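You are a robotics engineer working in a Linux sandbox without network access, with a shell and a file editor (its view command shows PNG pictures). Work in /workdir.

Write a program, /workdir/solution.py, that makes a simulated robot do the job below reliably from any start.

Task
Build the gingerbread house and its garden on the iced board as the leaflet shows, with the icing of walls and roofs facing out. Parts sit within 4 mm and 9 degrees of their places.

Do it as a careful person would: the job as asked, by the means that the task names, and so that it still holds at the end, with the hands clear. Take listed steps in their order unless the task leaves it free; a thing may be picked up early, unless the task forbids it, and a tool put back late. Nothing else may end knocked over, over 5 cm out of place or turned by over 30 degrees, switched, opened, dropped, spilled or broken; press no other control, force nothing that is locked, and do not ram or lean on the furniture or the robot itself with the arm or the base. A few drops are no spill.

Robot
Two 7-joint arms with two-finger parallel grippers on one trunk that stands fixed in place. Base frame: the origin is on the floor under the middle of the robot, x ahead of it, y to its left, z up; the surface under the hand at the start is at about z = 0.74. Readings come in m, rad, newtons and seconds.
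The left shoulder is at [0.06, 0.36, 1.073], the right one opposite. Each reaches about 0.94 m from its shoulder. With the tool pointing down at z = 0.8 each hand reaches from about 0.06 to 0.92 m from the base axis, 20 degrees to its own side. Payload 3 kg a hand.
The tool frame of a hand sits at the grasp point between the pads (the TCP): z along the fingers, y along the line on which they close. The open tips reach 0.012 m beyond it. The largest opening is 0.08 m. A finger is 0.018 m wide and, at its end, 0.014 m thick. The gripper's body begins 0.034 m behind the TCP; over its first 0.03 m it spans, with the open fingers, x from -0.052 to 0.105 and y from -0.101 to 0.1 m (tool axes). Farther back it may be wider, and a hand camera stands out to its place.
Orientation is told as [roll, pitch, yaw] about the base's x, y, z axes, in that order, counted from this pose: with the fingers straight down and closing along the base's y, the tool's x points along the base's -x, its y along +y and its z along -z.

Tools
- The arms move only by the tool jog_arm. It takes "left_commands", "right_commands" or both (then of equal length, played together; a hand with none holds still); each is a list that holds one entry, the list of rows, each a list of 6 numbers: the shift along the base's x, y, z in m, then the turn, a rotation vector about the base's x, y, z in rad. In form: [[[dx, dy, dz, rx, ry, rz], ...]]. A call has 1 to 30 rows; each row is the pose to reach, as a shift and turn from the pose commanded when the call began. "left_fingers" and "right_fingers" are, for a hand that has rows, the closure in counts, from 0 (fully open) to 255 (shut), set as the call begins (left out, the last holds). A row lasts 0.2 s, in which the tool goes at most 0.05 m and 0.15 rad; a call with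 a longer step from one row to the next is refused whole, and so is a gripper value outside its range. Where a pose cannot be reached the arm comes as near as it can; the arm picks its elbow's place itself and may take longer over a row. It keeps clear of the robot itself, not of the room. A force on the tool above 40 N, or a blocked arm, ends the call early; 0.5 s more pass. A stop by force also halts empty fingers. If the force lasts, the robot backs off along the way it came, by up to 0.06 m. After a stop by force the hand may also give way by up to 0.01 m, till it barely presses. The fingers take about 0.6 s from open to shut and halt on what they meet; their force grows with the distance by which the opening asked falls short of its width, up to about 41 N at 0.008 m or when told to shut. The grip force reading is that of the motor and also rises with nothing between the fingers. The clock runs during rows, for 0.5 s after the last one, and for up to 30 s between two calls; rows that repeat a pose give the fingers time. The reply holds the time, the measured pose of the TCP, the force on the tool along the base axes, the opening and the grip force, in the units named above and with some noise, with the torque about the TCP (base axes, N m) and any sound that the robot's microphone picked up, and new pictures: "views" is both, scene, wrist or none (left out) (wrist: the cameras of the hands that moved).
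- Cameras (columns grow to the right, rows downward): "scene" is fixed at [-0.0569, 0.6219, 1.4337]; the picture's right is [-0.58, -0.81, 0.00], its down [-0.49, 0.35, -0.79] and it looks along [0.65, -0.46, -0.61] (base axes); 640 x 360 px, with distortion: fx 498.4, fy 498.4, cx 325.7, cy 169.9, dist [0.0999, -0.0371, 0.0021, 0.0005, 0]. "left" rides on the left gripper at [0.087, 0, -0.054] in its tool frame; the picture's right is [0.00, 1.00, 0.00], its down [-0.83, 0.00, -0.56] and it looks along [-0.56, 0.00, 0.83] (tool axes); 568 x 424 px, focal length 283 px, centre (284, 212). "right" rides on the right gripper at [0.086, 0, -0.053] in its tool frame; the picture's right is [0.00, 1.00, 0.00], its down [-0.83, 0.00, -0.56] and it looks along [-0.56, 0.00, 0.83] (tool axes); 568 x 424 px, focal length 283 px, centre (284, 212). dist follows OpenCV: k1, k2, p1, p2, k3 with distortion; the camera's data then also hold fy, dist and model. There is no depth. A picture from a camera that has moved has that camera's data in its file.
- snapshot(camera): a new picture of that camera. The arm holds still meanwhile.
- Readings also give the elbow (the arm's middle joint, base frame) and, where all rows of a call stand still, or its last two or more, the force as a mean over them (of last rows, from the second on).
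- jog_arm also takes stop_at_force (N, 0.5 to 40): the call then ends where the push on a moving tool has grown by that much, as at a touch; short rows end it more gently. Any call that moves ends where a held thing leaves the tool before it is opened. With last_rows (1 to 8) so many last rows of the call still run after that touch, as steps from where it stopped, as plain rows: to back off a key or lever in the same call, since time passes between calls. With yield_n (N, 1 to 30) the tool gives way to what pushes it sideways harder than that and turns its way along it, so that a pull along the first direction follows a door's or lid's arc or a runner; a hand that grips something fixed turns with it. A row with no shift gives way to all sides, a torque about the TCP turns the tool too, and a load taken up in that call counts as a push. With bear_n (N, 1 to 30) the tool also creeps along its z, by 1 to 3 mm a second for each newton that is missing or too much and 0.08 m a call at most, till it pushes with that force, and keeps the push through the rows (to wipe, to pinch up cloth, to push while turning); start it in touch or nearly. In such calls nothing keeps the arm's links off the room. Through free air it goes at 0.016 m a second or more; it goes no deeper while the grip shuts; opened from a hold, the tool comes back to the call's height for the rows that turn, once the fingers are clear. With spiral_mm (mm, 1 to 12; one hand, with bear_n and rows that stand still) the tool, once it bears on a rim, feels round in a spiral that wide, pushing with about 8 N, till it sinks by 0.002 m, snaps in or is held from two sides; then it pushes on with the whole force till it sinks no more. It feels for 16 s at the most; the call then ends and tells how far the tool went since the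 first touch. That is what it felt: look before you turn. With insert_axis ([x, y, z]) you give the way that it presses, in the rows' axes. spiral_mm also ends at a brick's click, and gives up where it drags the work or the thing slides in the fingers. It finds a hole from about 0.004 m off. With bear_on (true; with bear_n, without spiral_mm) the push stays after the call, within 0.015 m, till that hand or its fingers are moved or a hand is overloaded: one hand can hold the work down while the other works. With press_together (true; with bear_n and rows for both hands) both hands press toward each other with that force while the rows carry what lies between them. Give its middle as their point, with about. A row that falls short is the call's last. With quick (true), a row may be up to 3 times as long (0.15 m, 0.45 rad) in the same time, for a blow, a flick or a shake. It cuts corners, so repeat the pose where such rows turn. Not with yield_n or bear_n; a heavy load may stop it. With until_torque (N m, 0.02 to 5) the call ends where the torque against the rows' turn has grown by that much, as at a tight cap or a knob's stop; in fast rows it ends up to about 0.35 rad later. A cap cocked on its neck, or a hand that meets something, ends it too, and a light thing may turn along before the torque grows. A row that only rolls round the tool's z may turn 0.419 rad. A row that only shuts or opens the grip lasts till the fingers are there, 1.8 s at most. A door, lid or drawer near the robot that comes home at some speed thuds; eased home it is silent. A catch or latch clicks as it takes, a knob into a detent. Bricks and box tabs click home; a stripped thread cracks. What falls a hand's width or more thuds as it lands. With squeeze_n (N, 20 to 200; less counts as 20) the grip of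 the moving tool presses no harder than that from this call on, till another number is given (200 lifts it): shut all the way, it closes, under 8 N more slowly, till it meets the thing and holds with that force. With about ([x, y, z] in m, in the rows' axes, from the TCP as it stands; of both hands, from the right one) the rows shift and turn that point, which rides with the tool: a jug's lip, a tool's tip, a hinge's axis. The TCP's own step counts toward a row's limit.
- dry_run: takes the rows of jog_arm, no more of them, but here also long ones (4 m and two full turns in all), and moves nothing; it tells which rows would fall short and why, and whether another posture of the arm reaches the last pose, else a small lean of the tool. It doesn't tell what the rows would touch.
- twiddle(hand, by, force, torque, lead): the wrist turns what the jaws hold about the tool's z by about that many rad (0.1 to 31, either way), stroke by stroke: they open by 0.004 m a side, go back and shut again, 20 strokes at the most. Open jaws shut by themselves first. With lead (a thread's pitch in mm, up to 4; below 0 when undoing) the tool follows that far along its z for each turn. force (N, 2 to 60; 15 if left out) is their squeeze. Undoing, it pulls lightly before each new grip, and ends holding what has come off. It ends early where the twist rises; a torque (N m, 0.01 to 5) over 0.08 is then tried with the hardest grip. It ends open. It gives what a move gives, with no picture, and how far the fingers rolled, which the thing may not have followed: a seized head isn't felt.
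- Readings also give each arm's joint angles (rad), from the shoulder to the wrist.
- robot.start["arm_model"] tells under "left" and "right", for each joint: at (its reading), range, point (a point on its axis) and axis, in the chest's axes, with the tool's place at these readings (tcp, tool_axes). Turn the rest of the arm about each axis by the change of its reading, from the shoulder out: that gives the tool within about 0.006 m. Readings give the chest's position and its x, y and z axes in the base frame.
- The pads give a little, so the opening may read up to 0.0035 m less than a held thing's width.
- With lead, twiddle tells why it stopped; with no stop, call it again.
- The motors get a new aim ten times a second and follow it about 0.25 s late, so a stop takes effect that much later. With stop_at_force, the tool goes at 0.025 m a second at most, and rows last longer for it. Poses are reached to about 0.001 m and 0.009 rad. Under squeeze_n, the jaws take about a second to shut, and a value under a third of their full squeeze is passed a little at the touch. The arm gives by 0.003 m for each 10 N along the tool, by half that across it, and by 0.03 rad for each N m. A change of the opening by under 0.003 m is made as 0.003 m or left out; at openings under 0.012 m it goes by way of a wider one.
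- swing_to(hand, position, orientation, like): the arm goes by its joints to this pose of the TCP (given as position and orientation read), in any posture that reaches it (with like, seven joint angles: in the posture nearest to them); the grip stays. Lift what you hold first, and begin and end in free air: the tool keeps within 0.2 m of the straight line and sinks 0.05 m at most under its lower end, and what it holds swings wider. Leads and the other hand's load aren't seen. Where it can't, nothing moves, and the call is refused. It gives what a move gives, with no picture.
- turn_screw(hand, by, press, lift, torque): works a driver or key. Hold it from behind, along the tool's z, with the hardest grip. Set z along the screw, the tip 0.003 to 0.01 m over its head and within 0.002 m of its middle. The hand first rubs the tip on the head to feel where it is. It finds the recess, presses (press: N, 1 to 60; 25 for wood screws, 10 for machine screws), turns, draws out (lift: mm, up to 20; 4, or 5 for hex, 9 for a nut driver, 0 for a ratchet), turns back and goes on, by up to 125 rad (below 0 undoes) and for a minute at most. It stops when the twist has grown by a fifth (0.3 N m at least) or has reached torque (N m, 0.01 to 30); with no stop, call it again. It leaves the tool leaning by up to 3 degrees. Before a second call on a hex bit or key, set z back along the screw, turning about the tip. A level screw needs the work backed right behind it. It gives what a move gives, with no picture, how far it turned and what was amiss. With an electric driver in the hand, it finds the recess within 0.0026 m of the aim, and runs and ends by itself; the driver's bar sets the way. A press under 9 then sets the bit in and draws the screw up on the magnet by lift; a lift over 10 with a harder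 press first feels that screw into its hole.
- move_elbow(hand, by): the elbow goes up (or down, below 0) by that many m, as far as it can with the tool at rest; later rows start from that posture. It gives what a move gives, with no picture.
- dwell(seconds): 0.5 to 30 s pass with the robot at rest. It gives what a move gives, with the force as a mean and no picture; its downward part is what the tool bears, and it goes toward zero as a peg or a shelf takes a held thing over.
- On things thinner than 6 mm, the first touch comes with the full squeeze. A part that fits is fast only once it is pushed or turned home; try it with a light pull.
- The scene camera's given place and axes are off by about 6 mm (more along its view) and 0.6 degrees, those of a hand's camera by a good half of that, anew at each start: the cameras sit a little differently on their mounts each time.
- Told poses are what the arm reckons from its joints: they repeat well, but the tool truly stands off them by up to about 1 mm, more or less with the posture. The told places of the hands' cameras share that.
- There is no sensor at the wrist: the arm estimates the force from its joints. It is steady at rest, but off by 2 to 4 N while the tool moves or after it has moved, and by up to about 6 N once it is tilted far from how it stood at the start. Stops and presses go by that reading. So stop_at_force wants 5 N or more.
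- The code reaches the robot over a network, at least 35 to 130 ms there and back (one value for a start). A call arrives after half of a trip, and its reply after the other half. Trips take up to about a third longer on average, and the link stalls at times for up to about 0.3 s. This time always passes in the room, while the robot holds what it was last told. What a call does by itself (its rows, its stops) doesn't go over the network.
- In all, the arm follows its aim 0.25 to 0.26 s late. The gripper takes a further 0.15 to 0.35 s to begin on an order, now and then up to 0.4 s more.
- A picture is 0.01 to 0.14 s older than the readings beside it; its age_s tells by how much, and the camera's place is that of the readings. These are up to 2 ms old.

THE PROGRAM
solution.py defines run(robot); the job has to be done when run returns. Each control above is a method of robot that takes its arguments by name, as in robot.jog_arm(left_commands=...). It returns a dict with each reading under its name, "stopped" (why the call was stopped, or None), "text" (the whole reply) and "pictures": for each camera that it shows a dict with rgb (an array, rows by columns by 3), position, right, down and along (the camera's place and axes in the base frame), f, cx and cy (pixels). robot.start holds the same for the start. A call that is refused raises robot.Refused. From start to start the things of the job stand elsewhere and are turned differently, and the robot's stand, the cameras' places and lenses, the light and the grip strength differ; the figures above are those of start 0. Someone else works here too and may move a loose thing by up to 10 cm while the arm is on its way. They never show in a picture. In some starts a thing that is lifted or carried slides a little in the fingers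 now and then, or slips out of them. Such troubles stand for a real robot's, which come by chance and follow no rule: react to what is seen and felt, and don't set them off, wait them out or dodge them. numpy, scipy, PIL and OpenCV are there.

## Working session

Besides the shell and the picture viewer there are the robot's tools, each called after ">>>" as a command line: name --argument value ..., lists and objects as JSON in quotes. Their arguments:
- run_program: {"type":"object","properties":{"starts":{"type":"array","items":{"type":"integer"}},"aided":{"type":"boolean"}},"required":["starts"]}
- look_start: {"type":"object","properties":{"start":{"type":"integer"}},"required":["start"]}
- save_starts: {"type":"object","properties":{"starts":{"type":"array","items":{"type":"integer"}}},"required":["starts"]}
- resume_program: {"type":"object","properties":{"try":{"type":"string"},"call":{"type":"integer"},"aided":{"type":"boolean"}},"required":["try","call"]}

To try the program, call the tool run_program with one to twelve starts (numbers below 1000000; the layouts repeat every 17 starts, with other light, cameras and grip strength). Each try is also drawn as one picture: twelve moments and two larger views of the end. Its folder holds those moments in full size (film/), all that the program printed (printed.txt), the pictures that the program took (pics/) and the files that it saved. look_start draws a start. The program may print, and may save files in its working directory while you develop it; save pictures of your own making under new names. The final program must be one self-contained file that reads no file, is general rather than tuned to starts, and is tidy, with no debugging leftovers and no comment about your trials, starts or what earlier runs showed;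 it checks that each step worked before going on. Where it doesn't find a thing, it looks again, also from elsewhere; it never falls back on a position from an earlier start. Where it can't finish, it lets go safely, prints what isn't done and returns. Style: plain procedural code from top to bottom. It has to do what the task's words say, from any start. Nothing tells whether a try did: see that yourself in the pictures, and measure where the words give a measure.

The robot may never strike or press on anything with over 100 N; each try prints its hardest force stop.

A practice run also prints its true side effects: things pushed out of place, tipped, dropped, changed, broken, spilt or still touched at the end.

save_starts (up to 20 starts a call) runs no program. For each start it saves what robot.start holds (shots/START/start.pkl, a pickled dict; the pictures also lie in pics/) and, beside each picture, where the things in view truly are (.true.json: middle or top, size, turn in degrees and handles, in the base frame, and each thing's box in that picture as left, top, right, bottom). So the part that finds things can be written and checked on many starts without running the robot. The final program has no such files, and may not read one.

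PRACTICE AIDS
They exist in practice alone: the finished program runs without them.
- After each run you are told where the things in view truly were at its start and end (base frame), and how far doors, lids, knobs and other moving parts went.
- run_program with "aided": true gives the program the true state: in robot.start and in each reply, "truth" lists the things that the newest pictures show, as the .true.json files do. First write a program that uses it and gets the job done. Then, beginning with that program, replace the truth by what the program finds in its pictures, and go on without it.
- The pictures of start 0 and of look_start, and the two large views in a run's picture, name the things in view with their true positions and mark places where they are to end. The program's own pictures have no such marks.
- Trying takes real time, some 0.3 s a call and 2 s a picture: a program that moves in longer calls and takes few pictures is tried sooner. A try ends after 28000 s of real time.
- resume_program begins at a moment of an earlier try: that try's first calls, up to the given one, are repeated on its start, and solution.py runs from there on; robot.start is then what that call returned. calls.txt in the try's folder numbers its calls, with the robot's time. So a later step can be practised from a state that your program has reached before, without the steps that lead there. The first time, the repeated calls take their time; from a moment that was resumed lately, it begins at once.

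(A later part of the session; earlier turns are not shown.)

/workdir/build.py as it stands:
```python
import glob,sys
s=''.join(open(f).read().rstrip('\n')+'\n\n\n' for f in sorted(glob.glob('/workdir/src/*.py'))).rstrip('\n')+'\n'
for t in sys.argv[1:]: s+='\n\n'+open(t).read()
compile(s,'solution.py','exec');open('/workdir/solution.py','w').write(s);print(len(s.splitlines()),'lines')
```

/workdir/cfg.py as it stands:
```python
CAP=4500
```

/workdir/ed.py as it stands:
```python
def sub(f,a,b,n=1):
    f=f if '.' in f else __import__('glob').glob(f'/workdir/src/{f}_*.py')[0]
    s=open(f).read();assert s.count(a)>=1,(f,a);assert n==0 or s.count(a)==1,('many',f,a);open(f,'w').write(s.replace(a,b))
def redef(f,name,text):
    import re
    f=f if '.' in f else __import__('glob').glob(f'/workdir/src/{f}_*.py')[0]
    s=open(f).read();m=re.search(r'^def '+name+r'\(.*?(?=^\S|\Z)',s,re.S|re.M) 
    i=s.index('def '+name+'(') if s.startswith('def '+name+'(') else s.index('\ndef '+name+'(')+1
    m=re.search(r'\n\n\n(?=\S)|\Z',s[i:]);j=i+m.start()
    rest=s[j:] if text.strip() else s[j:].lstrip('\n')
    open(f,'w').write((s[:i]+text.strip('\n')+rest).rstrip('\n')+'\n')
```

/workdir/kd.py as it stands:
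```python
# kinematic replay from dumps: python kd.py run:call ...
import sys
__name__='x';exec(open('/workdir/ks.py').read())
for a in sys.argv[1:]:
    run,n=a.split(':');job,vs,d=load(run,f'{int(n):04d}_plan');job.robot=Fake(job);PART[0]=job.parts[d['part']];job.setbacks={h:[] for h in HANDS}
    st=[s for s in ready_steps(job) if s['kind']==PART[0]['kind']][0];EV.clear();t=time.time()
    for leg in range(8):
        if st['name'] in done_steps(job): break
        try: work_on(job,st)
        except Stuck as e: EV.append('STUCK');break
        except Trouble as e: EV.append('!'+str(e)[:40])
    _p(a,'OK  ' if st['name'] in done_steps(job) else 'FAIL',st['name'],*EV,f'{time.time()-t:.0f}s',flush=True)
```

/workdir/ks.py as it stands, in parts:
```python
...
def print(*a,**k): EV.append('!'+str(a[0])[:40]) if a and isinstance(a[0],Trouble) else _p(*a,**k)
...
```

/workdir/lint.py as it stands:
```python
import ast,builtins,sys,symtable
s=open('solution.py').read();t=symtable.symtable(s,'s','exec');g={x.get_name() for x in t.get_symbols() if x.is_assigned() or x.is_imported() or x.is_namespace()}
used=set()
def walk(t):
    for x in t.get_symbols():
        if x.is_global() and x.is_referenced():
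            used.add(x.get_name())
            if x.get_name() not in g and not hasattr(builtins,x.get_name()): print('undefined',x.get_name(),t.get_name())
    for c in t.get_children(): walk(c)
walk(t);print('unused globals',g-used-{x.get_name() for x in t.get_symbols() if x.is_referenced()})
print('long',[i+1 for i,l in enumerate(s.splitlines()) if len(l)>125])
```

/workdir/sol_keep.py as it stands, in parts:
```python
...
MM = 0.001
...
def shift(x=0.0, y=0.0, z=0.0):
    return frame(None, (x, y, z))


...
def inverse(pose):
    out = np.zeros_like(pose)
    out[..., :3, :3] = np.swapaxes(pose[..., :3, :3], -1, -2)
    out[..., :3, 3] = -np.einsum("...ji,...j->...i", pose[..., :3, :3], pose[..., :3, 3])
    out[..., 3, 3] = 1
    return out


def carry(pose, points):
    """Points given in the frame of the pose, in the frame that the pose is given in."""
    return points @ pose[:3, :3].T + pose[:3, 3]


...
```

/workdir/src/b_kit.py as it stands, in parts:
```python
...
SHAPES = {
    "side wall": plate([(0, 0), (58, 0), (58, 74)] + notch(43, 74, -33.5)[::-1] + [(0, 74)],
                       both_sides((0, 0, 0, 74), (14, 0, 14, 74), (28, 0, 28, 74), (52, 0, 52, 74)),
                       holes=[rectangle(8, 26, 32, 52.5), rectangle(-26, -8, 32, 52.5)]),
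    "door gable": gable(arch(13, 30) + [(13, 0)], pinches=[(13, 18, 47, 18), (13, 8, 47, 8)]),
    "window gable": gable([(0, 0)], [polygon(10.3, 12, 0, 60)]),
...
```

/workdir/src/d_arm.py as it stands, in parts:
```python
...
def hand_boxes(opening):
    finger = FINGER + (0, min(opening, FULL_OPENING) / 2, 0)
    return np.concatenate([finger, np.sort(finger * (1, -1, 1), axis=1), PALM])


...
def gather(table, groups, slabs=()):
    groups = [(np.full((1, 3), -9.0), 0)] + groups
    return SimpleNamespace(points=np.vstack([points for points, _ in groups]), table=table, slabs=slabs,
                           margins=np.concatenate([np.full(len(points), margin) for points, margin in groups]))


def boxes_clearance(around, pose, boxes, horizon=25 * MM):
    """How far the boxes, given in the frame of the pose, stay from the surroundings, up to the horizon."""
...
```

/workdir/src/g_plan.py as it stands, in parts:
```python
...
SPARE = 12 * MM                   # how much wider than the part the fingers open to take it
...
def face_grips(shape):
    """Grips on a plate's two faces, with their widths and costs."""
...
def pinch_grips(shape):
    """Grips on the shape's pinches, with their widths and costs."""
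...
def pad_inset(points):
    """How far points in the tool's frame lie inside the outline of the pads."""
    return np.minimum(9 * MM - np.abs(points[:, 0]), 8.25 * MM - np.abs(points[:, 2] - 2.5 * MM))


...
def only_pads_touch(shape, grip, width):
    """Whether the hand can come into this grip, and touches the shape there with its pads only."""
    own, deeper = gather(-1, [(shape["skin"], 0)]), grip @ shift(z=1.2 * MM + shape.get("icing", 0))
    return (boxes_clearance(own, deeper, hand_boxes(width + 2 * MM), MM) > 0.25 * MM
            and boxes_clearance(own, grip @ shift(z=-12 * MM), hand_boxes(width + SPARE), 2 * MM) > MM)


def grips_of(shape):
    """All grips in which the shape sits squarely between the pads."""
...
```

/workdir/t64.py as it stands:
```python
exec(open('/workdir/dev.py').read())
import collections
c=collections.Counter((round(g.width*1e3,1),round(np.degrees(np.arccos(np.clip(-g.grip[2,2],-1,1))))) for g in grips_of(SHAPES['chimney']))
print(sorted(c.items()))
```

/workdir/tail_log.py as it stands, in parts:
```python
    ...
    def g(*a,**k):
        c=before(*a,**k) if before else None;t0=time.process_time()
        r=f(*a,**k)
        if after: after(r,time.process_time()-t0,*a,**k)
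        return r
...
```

```bash
cd /workdir && cat > e20.py <<'EOF'
from ed import *
redef('g','pad_width','')
redef('g','is_widest_at_pads','')
redef('g','only_pads_touch','''def only_pads_touch(shape, grip, width):
    """Whether the hand can come into this grip, and touches the shape there with its pads only.

    The links behind the pads press much harder. So a soft shape may be no wider there than between the pads."""
    local = carry(inverse(grip), shape["skin"])
    behind = local[(np.abs(local[:, 0]) < 14 * MM) & (local[:, 2] < -4 * MM), 1]
    if "soft" in shape and (np.abs(behind) > width / 2 + 0.1 * MM).any():
        return False
    own, deeper = gather(-1, [(shape["skin"], 0)]), grip @ shift(z=1.2 * MM + shape.get("icing", 0))
    return (boxes_clearance(own, deeper, hand_boxes(width + 2 * MM), MM) > 0.25 * MM
            and boxes_clearance(own, grip @ shift(z=-12 * MM), hand_boxes(width + SPARE), 2 * MM) > MM)
''')
redef('g','grips_of','''def grips_of(shape):
    """All grips in which the shape sits squarely between the pads."""
    if "grips" not in shape:
        options = list(pinch_grips(shape)) + (list(face_grips(shape)) if shape["plate"] else [])
        shape["grips"] = [SimpleNamespace(grip=grip, width=width, cost=cost)
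                          for grip, width, cost in options if only_pads_touch(shape, grip, width)]
    return shape["grips"]
''')
EOF
python e20.py && python build.py && python lint.py && cat >> t64.py <<'EOF'
S=SHAPES['chimney']
print('pad wider than width:',[(round(g.width*1e3,1),(g.grip[:3,3]*1e3).round(),g.grip[:3,2].round(2)) for g in grips_of(S) for l in [carry(inverse(g.grip),S['skin'])] if np.ptp(l[pad_inset(l)>-1.5e-3,1])>g.width+2e-4][:6])
EOF
python t64.py | sed 's/np.float64//g'; export OMP_NUM_THREADS=1 OPENBLAS_NUM_THREADS=1; timeout 300 python kd.py 027_start138:332
```

```text
2849 lines
unused globals {'run'}
long []
[(((22.0), 75), 4), (((22.0), 90), 16), (((22.0), 105), 20), (((22.0), 120), 20), (((22.0), 135), 20), (((22.0), 150), 20), (((22.0), 165), 20), (((22.0), 180), 10), (((23.4), 0), 10), (((23.4), 15), 20), (((23.4), 30), 20), (((23.4), 45), 20), (((23.4), 60), 20), (((23.4), 75), 20), (((23.4), 90), 20), (((23.4), 105), 20), (((23.4), 120), 20), (((23.4), 135), 12), (((23.4), 180), 4), (((26.0), 45), 4), (((26.0), 60), 16), (((26.0), 75), 24), (((26.0), 90), 36), (((26.0), 105), 40), (((26.0), 120), 40), (((26.0), 135), 40), (((26.0), 150), 40), (((26.0), 165), 40), (((26.0), 180), 20), (((27.4), 0), 10), (((27.4), 15), 20), (((27.4), 30), 20), (((27.4), 45), 20), (((27.4), 60), 20), (((27.4), 75), 20), (((27.4), 90), 20), (((27.4), 105), 20), (((27.4), 120), 20), (((27.4), 135), 12), (((27.4), 180), 4), (((39.7), 90), 240)]
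pad wider than width: [((26.0), array([ 0., -1., 22.]), array([ 0.  , -0.5 ,  0.87])), ((26.0), array([ 0., -1., 22.]), array([ 0.  , -0.5 ,  0.87])), ((26.0), array([ 0., -2., 21.]), array([ 0.  , -0.71,  0.71])), ((26.0), array([ 0., -2., 21.]), array([ 0.  , -0.71,  0.71])), ((26.0), array([ 0.,  2., 21.]), array([0.  , 0.71, 0.71])), ((26.0), array([ 0.,  2., 21.]), array([0.  , 0.71, 0.71]))]
027_start138:332 OK   chimney l36>rough(g8) setdown l27>put(g8) 8s
```

```bash
cd /workdir && cat > e21.py <<'EOF'
from ed import *
sub('g','''    The links behind the pads press much harder. So a soft shape may be no wider there than between the pads."""''',
'''    The links behind the pads press much harder. So a soft shape has to be widest where the pads lie on it."""''')
sub('g','''    behind = local[(np.abs(local[:, 0]) < 14 * MM) & (local[:, 2] < -4 * MM), 1]
    if "soft" in shape and (np.abs(behind) > width / 2 + 0.1 * MM).any():''','''    between = local[(np.abs(local[:, 0]) < 14 * MM) & (local[:, 2] < 13 * MM), 1]
    if "soft" in shape and (np.abs(between) > width / 2 + 0.2 * MM).any():''')
EOF
python e21.py && python build.py && python lint.py; python t64.py | sed 's/np.float64//g' | tail -1; export OMP_NUM_THREADS=1 OPENBLAS_NUM_THREADS=1; timeout 100 python kd.py 027_start138:332;  (timeout 400 python ks.py x 102,103,111,112,108 chimney > o1.txt 2>&1 & NODROP=1 timeout 400 python ks.py x 1,6,9 chimney > o2.txt 2>&1; wait; cut -c1-200 o1.txt o2.txt); python build.py cfg.py tail_log.py
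```

```text
2849 lines
unused globals {'run'}
long []
pad wider than width: []
027_start138:332 OK   chimney l36>rough(g8) setdown l27>put(g8) 11s
102 36 OK   chimney [168  92  -2] t0 l36>rough(g7) setdown l27>put(g8) 10s
103 104 OK   chimney [243 194  84] t20 l26>rough(g2) setdown l26>meet(g4) r27>put 13s
111 36 OK   chimney [243 228  82] t32 l53>rough(g8) setdown l22>meet(g5) r23>put 24s
112 9 OK   chimney [-1 83 11] t8 l41>rough(g5) setdown l26>meet(g4) r27>put 10s
108 0 FAIL chimney [171  39   2] t15 STUCK 67s
1 36 OK   chimney [280 300  -2] t0 l37>rough(g8) setdown l27>put(g8) 11s
6 36 OK   chimney [280 300  -2] t0 l37>rough(g8) setdown l27>put(g8) 10s
9 36 OK   chimney [280 300  -2] t0 l37>rough(g8) setdown l27>put(g8) 10s
2956 lines
```

>>> run_program --starts '[145,138,139,141,137,140]' --aided true

```text
start 145: the program ran to its end; ended at 1750 s after 960 calls; force stops 0; side effects: none; picture: runs/029_start145/film.png
truly, at the start (base frame, m): gingerbread side wall middle [0.78, 0.445, 0.781], turned -90.0 degrees; gingerbread side wall middle [0.78, -0.045, 0.781], turned -90.0 degrees; gingerbread door gable middle [0.855, 0.445, 0.796], turned -90.0 degrees; gingerbread window gable middle [0.855, -0.045, 0.796], turned -90.0 degrees; gingerbread roof middle [0.616, 0.45, 0.75], turned 138.0 degrees; gingerbread roof middle [0.605, -0.059, 0.75], turned -53.0 degrees; gingerbread ridge middle [0.71, 0.445, 0.763], turned -90.0 degrees; gingerbread chimney middle [0.612, 0.594, 0.76], turned 60.0 degrees; gingerbread door middle [0.64, -0.21, 0.769], turned -90.0 degrees; tall fir foot middle [0.78, 0.585, 0.788], turned -90.0 degrees; tall fir tip middle [0.855, 0.585, 0.79], turned -90.0 degrees; short fir foot middle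 [0.78, -0.185, 0.776], turned -90.0 degrees; short fir tip middle [0.855, -0.185, 0.777], turned -90.0 degrees; gingerbread fence middle [0.71, -0.02, 0.764], turned -90.0 degrees; gingerbread fence middle [0.71, -0.13, 0.764], turned -90.0 degrees; gumdrop middle [0.632, 0.671, 0.752], turned -58.0 degrees
truly, at the end (base frame, m): gingerbread side wall middle [0.76, 0.232, 0.791], turned -180.0 degrees; gingerbread side wall middle [0.76, 0.166, 0.791], turned 0.0 degrees; gingerbread door gable middle [0.717, 0.198, 0.814], turned -90.0 degrees; gingerbread window gable middle [0.802, 0.199, 0.814], turned 90.0 degrees; gingerbread roof middle [0.757, 0.235, 0.848], turned 90.0 degrees; gingerbread roof middle [0.761, 0.162, 0.848], turned 90.0 degrees; gingerbread ridge middle [0.76, 0.2, 0.865], turned 0.0 degrees; gingerbread chimney middle [0.76, 0.199, 0.89], turned 90.0 degrees; gingerbread door middle [0.693, 0.206, 0.779], turned 35.0 degrees; tall fir foot middle [0.76, 0.308, 0.798], turned -90.0 degrees; tall fir tip middle [0.759, 0.308, 0.808], turned 180.0 degrees; short fir foot middle [0.761, 0.092, 0.786], turned -90.0 degrees; short fir tip middle [0.761, 0.093, 0.795], turned 0.0 degrees; gingerbread fence middle [0.63, 0.293, 0.774], turned -90.0 degrees; gingerbread fence middle [0.63, 0.107, 0.774], turned -90.0 degrees; gumdrop middle [0.662, 0.17, 0.766], turned 71.0 degrees
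the left hand did not get hold of the roof: the fingers shut to 11 mm
The house and its garden are built.
960 calls 2114s real 254s cpu 442MB

start 138: the program ran to its end; ended at 3403 s after 1798 calls; force stops 0; side effects: none; picture: runs/029_start138/film.png
truly, at the start (base frame, m): gingerbread side wall middle [0.68, 0.345, 0.781], turned -90.0 degrees; gingerbread side wall middle [0.68, -0.145, 0.781], turned -90.0 degrees; gingerbread door gable middle [0.755, 0.345, 0.796], turned -90.0 degrees; gingerbread window gable middle [0.755, -0.145, 0.796], turned -90.0 degrees; gingerbread roof middle [0.514, 0.424, 0.75], turned -45.0 degrees; gingerbread roof middle [0.49, -0.202, 0.75], turned -125.0 degrees; gingerbread ridge middle [0.61, 0.345, 0.763], turned -90.0 degrees; gingerbread chimney middle [0.901, 0.401, 0.76], turned -15.0 degrees; gingerbread door middle [0.54, -0.31, 0.769], turned -90.0 degrees; tall fir foot middle [0.68, 0.485, 0.788], turned -90.0 degrees; tall fir tip middle [0.755, 0.485, 0.79], turned -90.0 degrees; short fir foot middle [0.68, -0.285, 0.776], turned -90.0 degrees; short fir tip middle [0.755, -0.285, 0.777], turned -90.0 degrees; gingerbread fence middle [0.61, -0.12, 0.764], turned -90.0 degrees; gingerbread fence middle [0.61, -0.23, 0.764], turned -90.0 degrees; gumdrop middle [0.532, 0.554, 0.752], turned -95.0 degrees
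truly, at the end (base frame, m): gingerbread side wall middle [0.66, 0.133, 0.791], turned 180.0 degrees; gingerbread side wall middle [0.66, 0.067, 0.791], turned 0.0 degrees; gingerbread door gable middle [0.617, 0.101, 0.814], turned -90.0 degrees; gingerbread window gable middle [0.703, 0.101, 0.814], turned 90.0 degrees; gingerbread roof middle [0.66, 0.137, 0.848], turned -90.0 degrees; gingerbread roof middle [0.661, 0.065, 0.848], turned -90.0 degrees; gingerbread ridge middle [0.66, 0.1, 0.865], turned 0.0 degrees; gingerbread chimney middle [0.484, 0.436, 0.76], turned -109.0 degrees; gingerbread door middle [0.593, 0.105, 0.779], turned 35.0 degrees; tall fir foot middle [0.66, 0.208, 0.798], turned -89.0 degrees; tall fir tip middle [0.66, 0.208, 0.808], turned 1.0 degrees; short fir foot middle [0.66, -0.008, 0.786], turned -90.0 degrees; short fir tip middle [0.66, -0.008, 0.795], turned 0.0 degrees; gingerbread fence middle [0.53, 0.193, 0.774], turned -90.0 degrees; gingerbread fence middle [0.53, 0.007, 0.774], turned -90.0 degrees; gumdrop middle [0.563, 0.13, 0.766], turned 81.0 degrees
the roof is not seen where it was
no chimney was found
no chimney was found
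no chimney was found
no way was found to move the tall fir foot
Not done: chimney
1798 calls 2868s real 390s cpu 537MB

start 139: the program ran to its end; ended at 4532 s after 2146 calls; force stops 0; side effects: gb yellow l on the floor; gb door broken; picture: runs/029_start139/film.png
truly, at the start (base frame, m): gingerbread side wall middle [0.78, 0.245, 0.781], turned -90.0 degrees; gingerbread side wall middle [0.78, -0.245, 0.781], turned -90.0 degrees; gingerbread door gable middle [0.855, 0.245, 0.796], turned -90.0 degrees; gingerbread window gable middle [0.855, -0.245, 0.796], turned -90.0 degrees; gingerbread roof middle [0.579, 0.332, 0.75], turned 1.0 degrees; gingerbread roof middle [0.649, -0.55, 0.75], turned 121.0 degrees; gingerbread ridge middle [0.71, 0.245, 0.763], turned -90.0 degrees; gingerbread chimney middle [0.917, 0.288, 0.76], turned 94.0 degrees; gingerbread door middle [0.64, -0.41, 0.769], turned -90.0 degrees; tall fir foot middle [0.78, 0.385, 0.788], turned -90.0 degrees; tall fir tip middle [0.855, 0.385, 0.79], turned -90.0 degrees; short fir foot middle [0.78, -0.385, 0.776], turned -90.0 degrees; short fir tip middle [0.855, -0.385, 0.777], turned -90.0 degrees; gingerbread fence middle [0.71, -0.22, 0.764], turned -90.0 degrees; gingerbread fence middle [0.71, -0.33, 0.764], turned -90.0 degrees; gumdrop middle [0.687, 0.438, 0.752], turned 65.0 degrees
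truly, at the end (base frame, m): gingerbread side wall middle [0.758, 0.032, 0.791], turned -180.0 degrees; gingerbread side wall middle [0.759, -0.033, 0.791], turned 0.0 degrees; gingerbread door gable middle [0.715, 0.0, 0.814], turned -89.0 degrees; gingerbread window gable middle [0.586, -0.649, 0.743], turned 86.0 degrees; gingerbread roof middle [0.579, 0.332, 0.75], turned 1.0 degrees; gingerbread roof middle [0.651, -0.547, 0.75], turned 119.0 degrees; gingerbread ridge middle [0.71, 0.245, 0.763], turned -90.0 degrees; gingerbread chimney middle [0.917, 0.288, 0.76], turned 94.0 degrees; gingerbread door middle [0.692, 0.004, 0.779], turned 35.0 degrees; tall fir foot middle [0.757, 0.108, 0.798], turned -91.0 degrees; tall fir tip middle [0.757, 0.108, 0.808], turned 0.0 degrees; gingerbread fence middle [0.677, -0.262, 0.743], turned -91.0 degrees; gingerbread fence middle [0.71, -0.33, 0.764], turned -90.0 degrees; gumdrop middle [0.661, -0.03, 0.766], turned -84.0 degrees; gumdrop middle [0.66, 0.03, 0.766], turned -75.0 degrees; gumdrop middle [0.626, 0.03, 0.766], turned 5.0 degrees
the window gable slipped out of the right hand
the window gable slipped out of the right hand
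the window gable slipped out of the right hand
the window gable slipped out of the right hand
the window gable slipped out of the right hand
the window gable slipped out of the right hand
the window gable slipped out of the right hand
the right hand did not get hold of the window gable: the fingers shut to 55 mm
the right hand did not get hold of the window gable: the fingers shut to 55 mm
the right hand did not get hold of the window gable: the fingers shut to 55 mm
the right hand did not get hold of the window gable: the fingers shut to 55 mm
the window gable slipped out of the left hand
the window gable slipped out of the right hand
the right hand was stopped on its way: stopped in row 17 (right hand): the held thing left the tool; the commanded pose is now the measured one
the right hand did not get hold of the window gable: the fingers shut to 2 mm
the right hand did not get hold of the window gable: the fingers shut to 55 mm
the door slipped out of the right hand
the door is not seen well in the left hand
the door is not seen well in the left hand
the door is not seen well in the left hand
the door is not seen well in the left hand
the right hand did not get hold of the short fir tip: the fingers shut to 22 mm
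the short fir tip has slid in the right hand
the yellow gumdrop slipped out of the left hand
no yellow gumdrop was found
2146 calls 4507s real 849s cpu 955MB

start 141: the program ran to its end; ended at 1580 s after 858 calls; force stops 0; side effects: none; picture: runs/029_start141/film.png
truly, at the start (base frame, m): gingerbread side wall middle [0.68, 0.245, 0.781], turned -90.0 degrees; gingerbread side wall middle [0.68, -0.245, 0.781], turned -90.0 degrees; gingerbread door gable middle [0.755, 0.245, 0.796], turned -90.0 degrees; gingerbread window gable middle [0.755, -0.245, 0.796], turned -90.0 degrees; gingerbread roof middle [0.492, 0.261, 0.75], turned -33.0 degrees; gingerbread roof middle [0.481, -0.249, 0.75], turned 166.0 degrees; gingerbread ridge middle [0.61, 0.245, 0.763], turned -90.0 degrees; gingerbread chimney middle [0.835, 0.345, 0.76], turned 43.0 degrees; gingerbread door middle [0.54, -0.41, 0.769], turned -90.0 degrees; tall fir foot middle [0.68, 0.385, 0.788], turned -90.0 degrees; tall fir tip middle [0.755, 0.385, 0.79], turned -90.0 degrees; short fir foot middle [0.68, -0.385, 0.776], turned -90.0 degrees; short fir tip middle [0.755, -0.385, 0.777], turned -90.0 degrees; gingerbread fence middle [0.61, -0.22, 0.764], turned -90.0 degrees; gingerbread fence middle [0.61, -0.33, 0.764], turned -90.0 degrees; gumdrop middle [0.566, -0.346, 0.752], turned 173.0 degrees
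truly, at the end (base frame, m): gingerbread side wall middle [0.66, 0.033, 0.791], turned 180.0 degrees; gingerbread side wall middle [0.66, -0.033, 0.791], turned 0.0 degrees; gingerbread door gable middle [0.618, 0.001, 0.814], turned -90.0 degrees; gingerbread window gable middle [0.703, 0.0, 0.814], turned 90.0 degrees; gingerbread roof middle [0.661, 0.036, 0.848], turned -90.0 degrees; gingerbread roof middle [0.66, -0.036, 0.848], turned 90.0 degrees; gingerbread ridge middle [0.661, 0.0, 0.865], turned 0.0 degrees; gingerbread chimney middle [0.66, 0.0, 0.89], turned -90.0 degrees; gingerbread door middle [0.593, 0.005, 0.779], turned -145.0 degrees; tall fir foot middle [0.66, 0.108, 0.798], turned -90.0 degrees; tall fir tip middle [0.66, 0.109, 0.808], turned 0.0 degrees; short fir foot middle [0.66, -0.108, 0.786], turned -90.0 degrees; short fir tip middle [0.66, -0.108, 0.795], turned 0.0 degrees; gingerbread fence middle [0.53, 0.093, 0.774], turned -90.0 degrees; gingerbread fence middle [0.531, -0.093, 0.774], turned -90.0 degrees; gumdrop middle [0.562, -0.03, 0.766], turned -105.0 degrees
the yellow gumdrop is not seen where it was
The house and its garden are built.
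858 calls 1735s real 235s cpu 410MB

start 137: the program ran to its end; ended at 1306 s after 698 calls; force stops 0; side effects: none; picture: runs/029_start137/film.png
truly, at the start (base frame, m): gingerbread side wall middle [0.78, 0.245, 0.781], turned -90.0 degrees; gingerbread side wall middle [0.78, -0.245, 0.781], turned -90.0 degrees; gingerbread door gable middle [0.855, 0.245, 0.796], turned -90.0 degrees; gingerbread window gable middle [0.855, -0.245, 0.796], turned -90.0 degrees; gingerbread roof middle [0.606, 0.279, 0.75], turned 33.0 degrees; gingerbread roof middle [0.531, -0.151, 0.75], turned 1.0 degrees; gingerbread ridge middle [0.71, 0.245, 0.763], turned -90.0 degrees; gingerbread chimney middle [0.649, 0.402, 0.76], turned -22.0 degrees; gingerbread door middle [0.64, -0.41, 0.769], turned -90.0 degrees; tall fir foot middle [0.78, 0.385, 0.788], turned -90.0 degrees; tall fir tip middle [0.855, 0.385, 0.79], turned -90.0 degrees; short fir foot middle [0.78, -0.385, 0.776], turned -90.0 degrees; short fir tip middle [0.855, -0.385, 0.777], turned -90.0 degrees; gingerbread fence middle [0.71, -0.22, 0.764], turned -90.0 degrees; gingerbread fence middle [0.71, -0.33, 0.764], turned -90.0 degrees; gumdrop middle [0.667, 0.182, 0.752], turned 169.0 degrees
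truly, at the end (base frame, m): gingerbread side wall middle [0.76, 0.033, 0.791], turned -180.0 degrees; gingerbread side wall middle [0.76, -0.033, 0.791], turned 0.0 degrees; gingerbread door gable middle [0.717, 0.001, 0.814], turned -90.0 degrees; gingerbread window gable middle [0.803, 0.001, 0.814], turned 90.0 degrees; gingerbread roof middle [0.76, 0.037, 0.848], turned -90.0 degrees; gingerbread roof middle [0.76, -0.035, 0.848], turned 90.0 degrees; gingerbread ridge middle [0.76, 0.0, 0.865], turned 0.0 degrees; gingerbread chimney middle [0.759, 0.001, 0.89], turned 90.0 degrees; gingerbread door middle [0.693, 0.005, 0.779], turned 35.0 degrees; tall fir foot middle [0.76, 0.108, 0.798], turned -90.0 degrees; tall fir tip middle [0.76, 0.108, 0.808], turned 0.0 degrees; short fir foot middle [0.76, -0.109, 0.786], turned -91.0 degrees; short fir tip middle [0.759, -0.109, 0.795], turned -1.0 degrees; gingerbread fence middle [0.63, 0.093, 0.774], turned -90.0 degrees; gingerbread fence middle [0.63, -0.093, 0.774], turned -90.0 degrees; gumdrop middle [0.661, 0.03, 0.766], turned -97.0 degrees
The house and its garden are built.
698 calls 1489s real 191s cpu 406MB

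start 140: the program ran to its end; ended at 1300 s after 732 calls; force stops 0; side effects: none; picture: runs/029_start140/film.png
truly, at the start (base frame, m): gingerbread side wall middle [0.73, 0.345, 0.781], turned -90.0 degrees; gingerbread side wall middle [0.73, -0.145, 0.781], turned -90.0 degrees; gingerbread door gable middle [0.805, 0.345, 0.796], turned -90.0 degrees; gingerbread window gable middle [0.805, -0.145, 0.796], turned -90.0 degrees; gingerbread roof middle [0.557, 0.586, 0.75], turned 120.0 degrees; gingerbread roof middle [0.545, -0.143, 0.75], turned 120.0 degrees; gingerbread ridge middle [0.66, 0.345, 0.763], turned -90.0 degrees; gingerbread chimney middle [0.595, 0.355, 0.76], turned 165.0 degrees; gingerbread door middle [0.59, -0.31, 0.769], turned -90.0 degrees; tall fir foot middle [0.73, 0.485, 0.788], turned -90.0 degrees; tall fir tip middle [0.805, 0.485, 0.79], turned -90.0 degrees; short fir foot middle [0.73, -0.285, 0.776], turned -90.0 degrees; short fir tip middle [0.805, -0.285, 0.777], turned -90.0 degrees; gingerbread fence middle [0.66, -0.12, 0.764], turned -90.0 degrees; gingerbread fence middle [0.66, -0.23, 0.764], turned -90.0 degrees; gumdrop middle [0.535, 0.284, 0.752], turned -78.0 degrees
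truly, at the end (base frame, m): gingerbread side wall middle [0.71, 0.134, 0.791], turned -180.0 degrees; gingerbread side wall middle [0.71, 0.067, 0.791], turned 0.0 degrees; gingerbread door gable middle [0.668, 0.101, 0.814], turned -90.0 degrees; gingerbread window gable middle [0.753, 0.101, 0.814], turned 90.0 degrees; gingerbread roof middle [0.71, 0.065, 0.848], turned -90.0 degrees; gingerbread roof middle [0.71, 0.137, 0.848], turned -90.0 degrees; gingerbread ridge middle [0.71, 0.101, 0.865], turned 0.0 degrees; gingerbread chimney middle [0.711, 0.101, 0.89], turned 90.0 degrees; gingerbread door middle [0.643, 0.105, 0.779], turned 35.0 degrees; tall fir foot middle [0.71, 0.208, 0.798], turned -90.0 degrees; tall fir tip middle [0.71, 0.208, 0.808], turned 0.0 degrees; short fir foot middle [0.71, -0.009, 0.786], turned -90.0 degrees; short fir tip middle [0.71, -0.008, 0.795], turned 0.0 degrees; gingerbread fence middle [0.58, 0.193, 0.774], turned -90.0 degrees; gingerbread fence middle [0.58, 0.007, 0.774], turned -90.0 degrees; gumdrop middle [0.611, 0.129, 0.766], turned -110.0 degrees
The house and its garden are built.
732 calls 1604s real 227s cpu 629MB
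```

```bash
cd /workdir; ls runs | tail -12; wc -l src/*.py; cat lg.sh; wc runs/029_start138/log.txt runs/029_start139/log.txt
```

```text
027_start139
027_start141
027_start143
027_start145
027_start151
028_start145
029_start137
029_start138
029_start139
029_start140
029_start141
029_start145
   290 src/a_geometry.py
   163 src/b_kit.py
   208 src/c_vision.py
   403 src/d_arm.py
   209 src/e_board.py
   288 src/f_search.py
   425 src/g_plan.py
   124 src/h_corner.py
   180 src/i_track.py
   361 src/j_work.py
   178 src/z_main.py
  2829 total
#!/bin/bash
# lg.sh run from to
awk -v a=${2:-0} -v b=${3:-99999} '{n=substr($1,2)+0; if(n>=a&&n<=b)print}' runs/$1/log.txt | sed -E 's/\[ +/[/g; s/ +\]/]/g; s/  +/ /g; s/stopped in row ([0-9]+) \([a-z]+ hand\): the force on the tool/r\1/; s/-0\. /0 /g; s/ yaw(-?[0-9]+)\.0/ y\1/' | cut -c1-${4:-170}
  301  4521 25647 runs/029_start138/log.txt
  516  8698 49082 runs/029_start139/log.txt
  817 13219 74729 total
```

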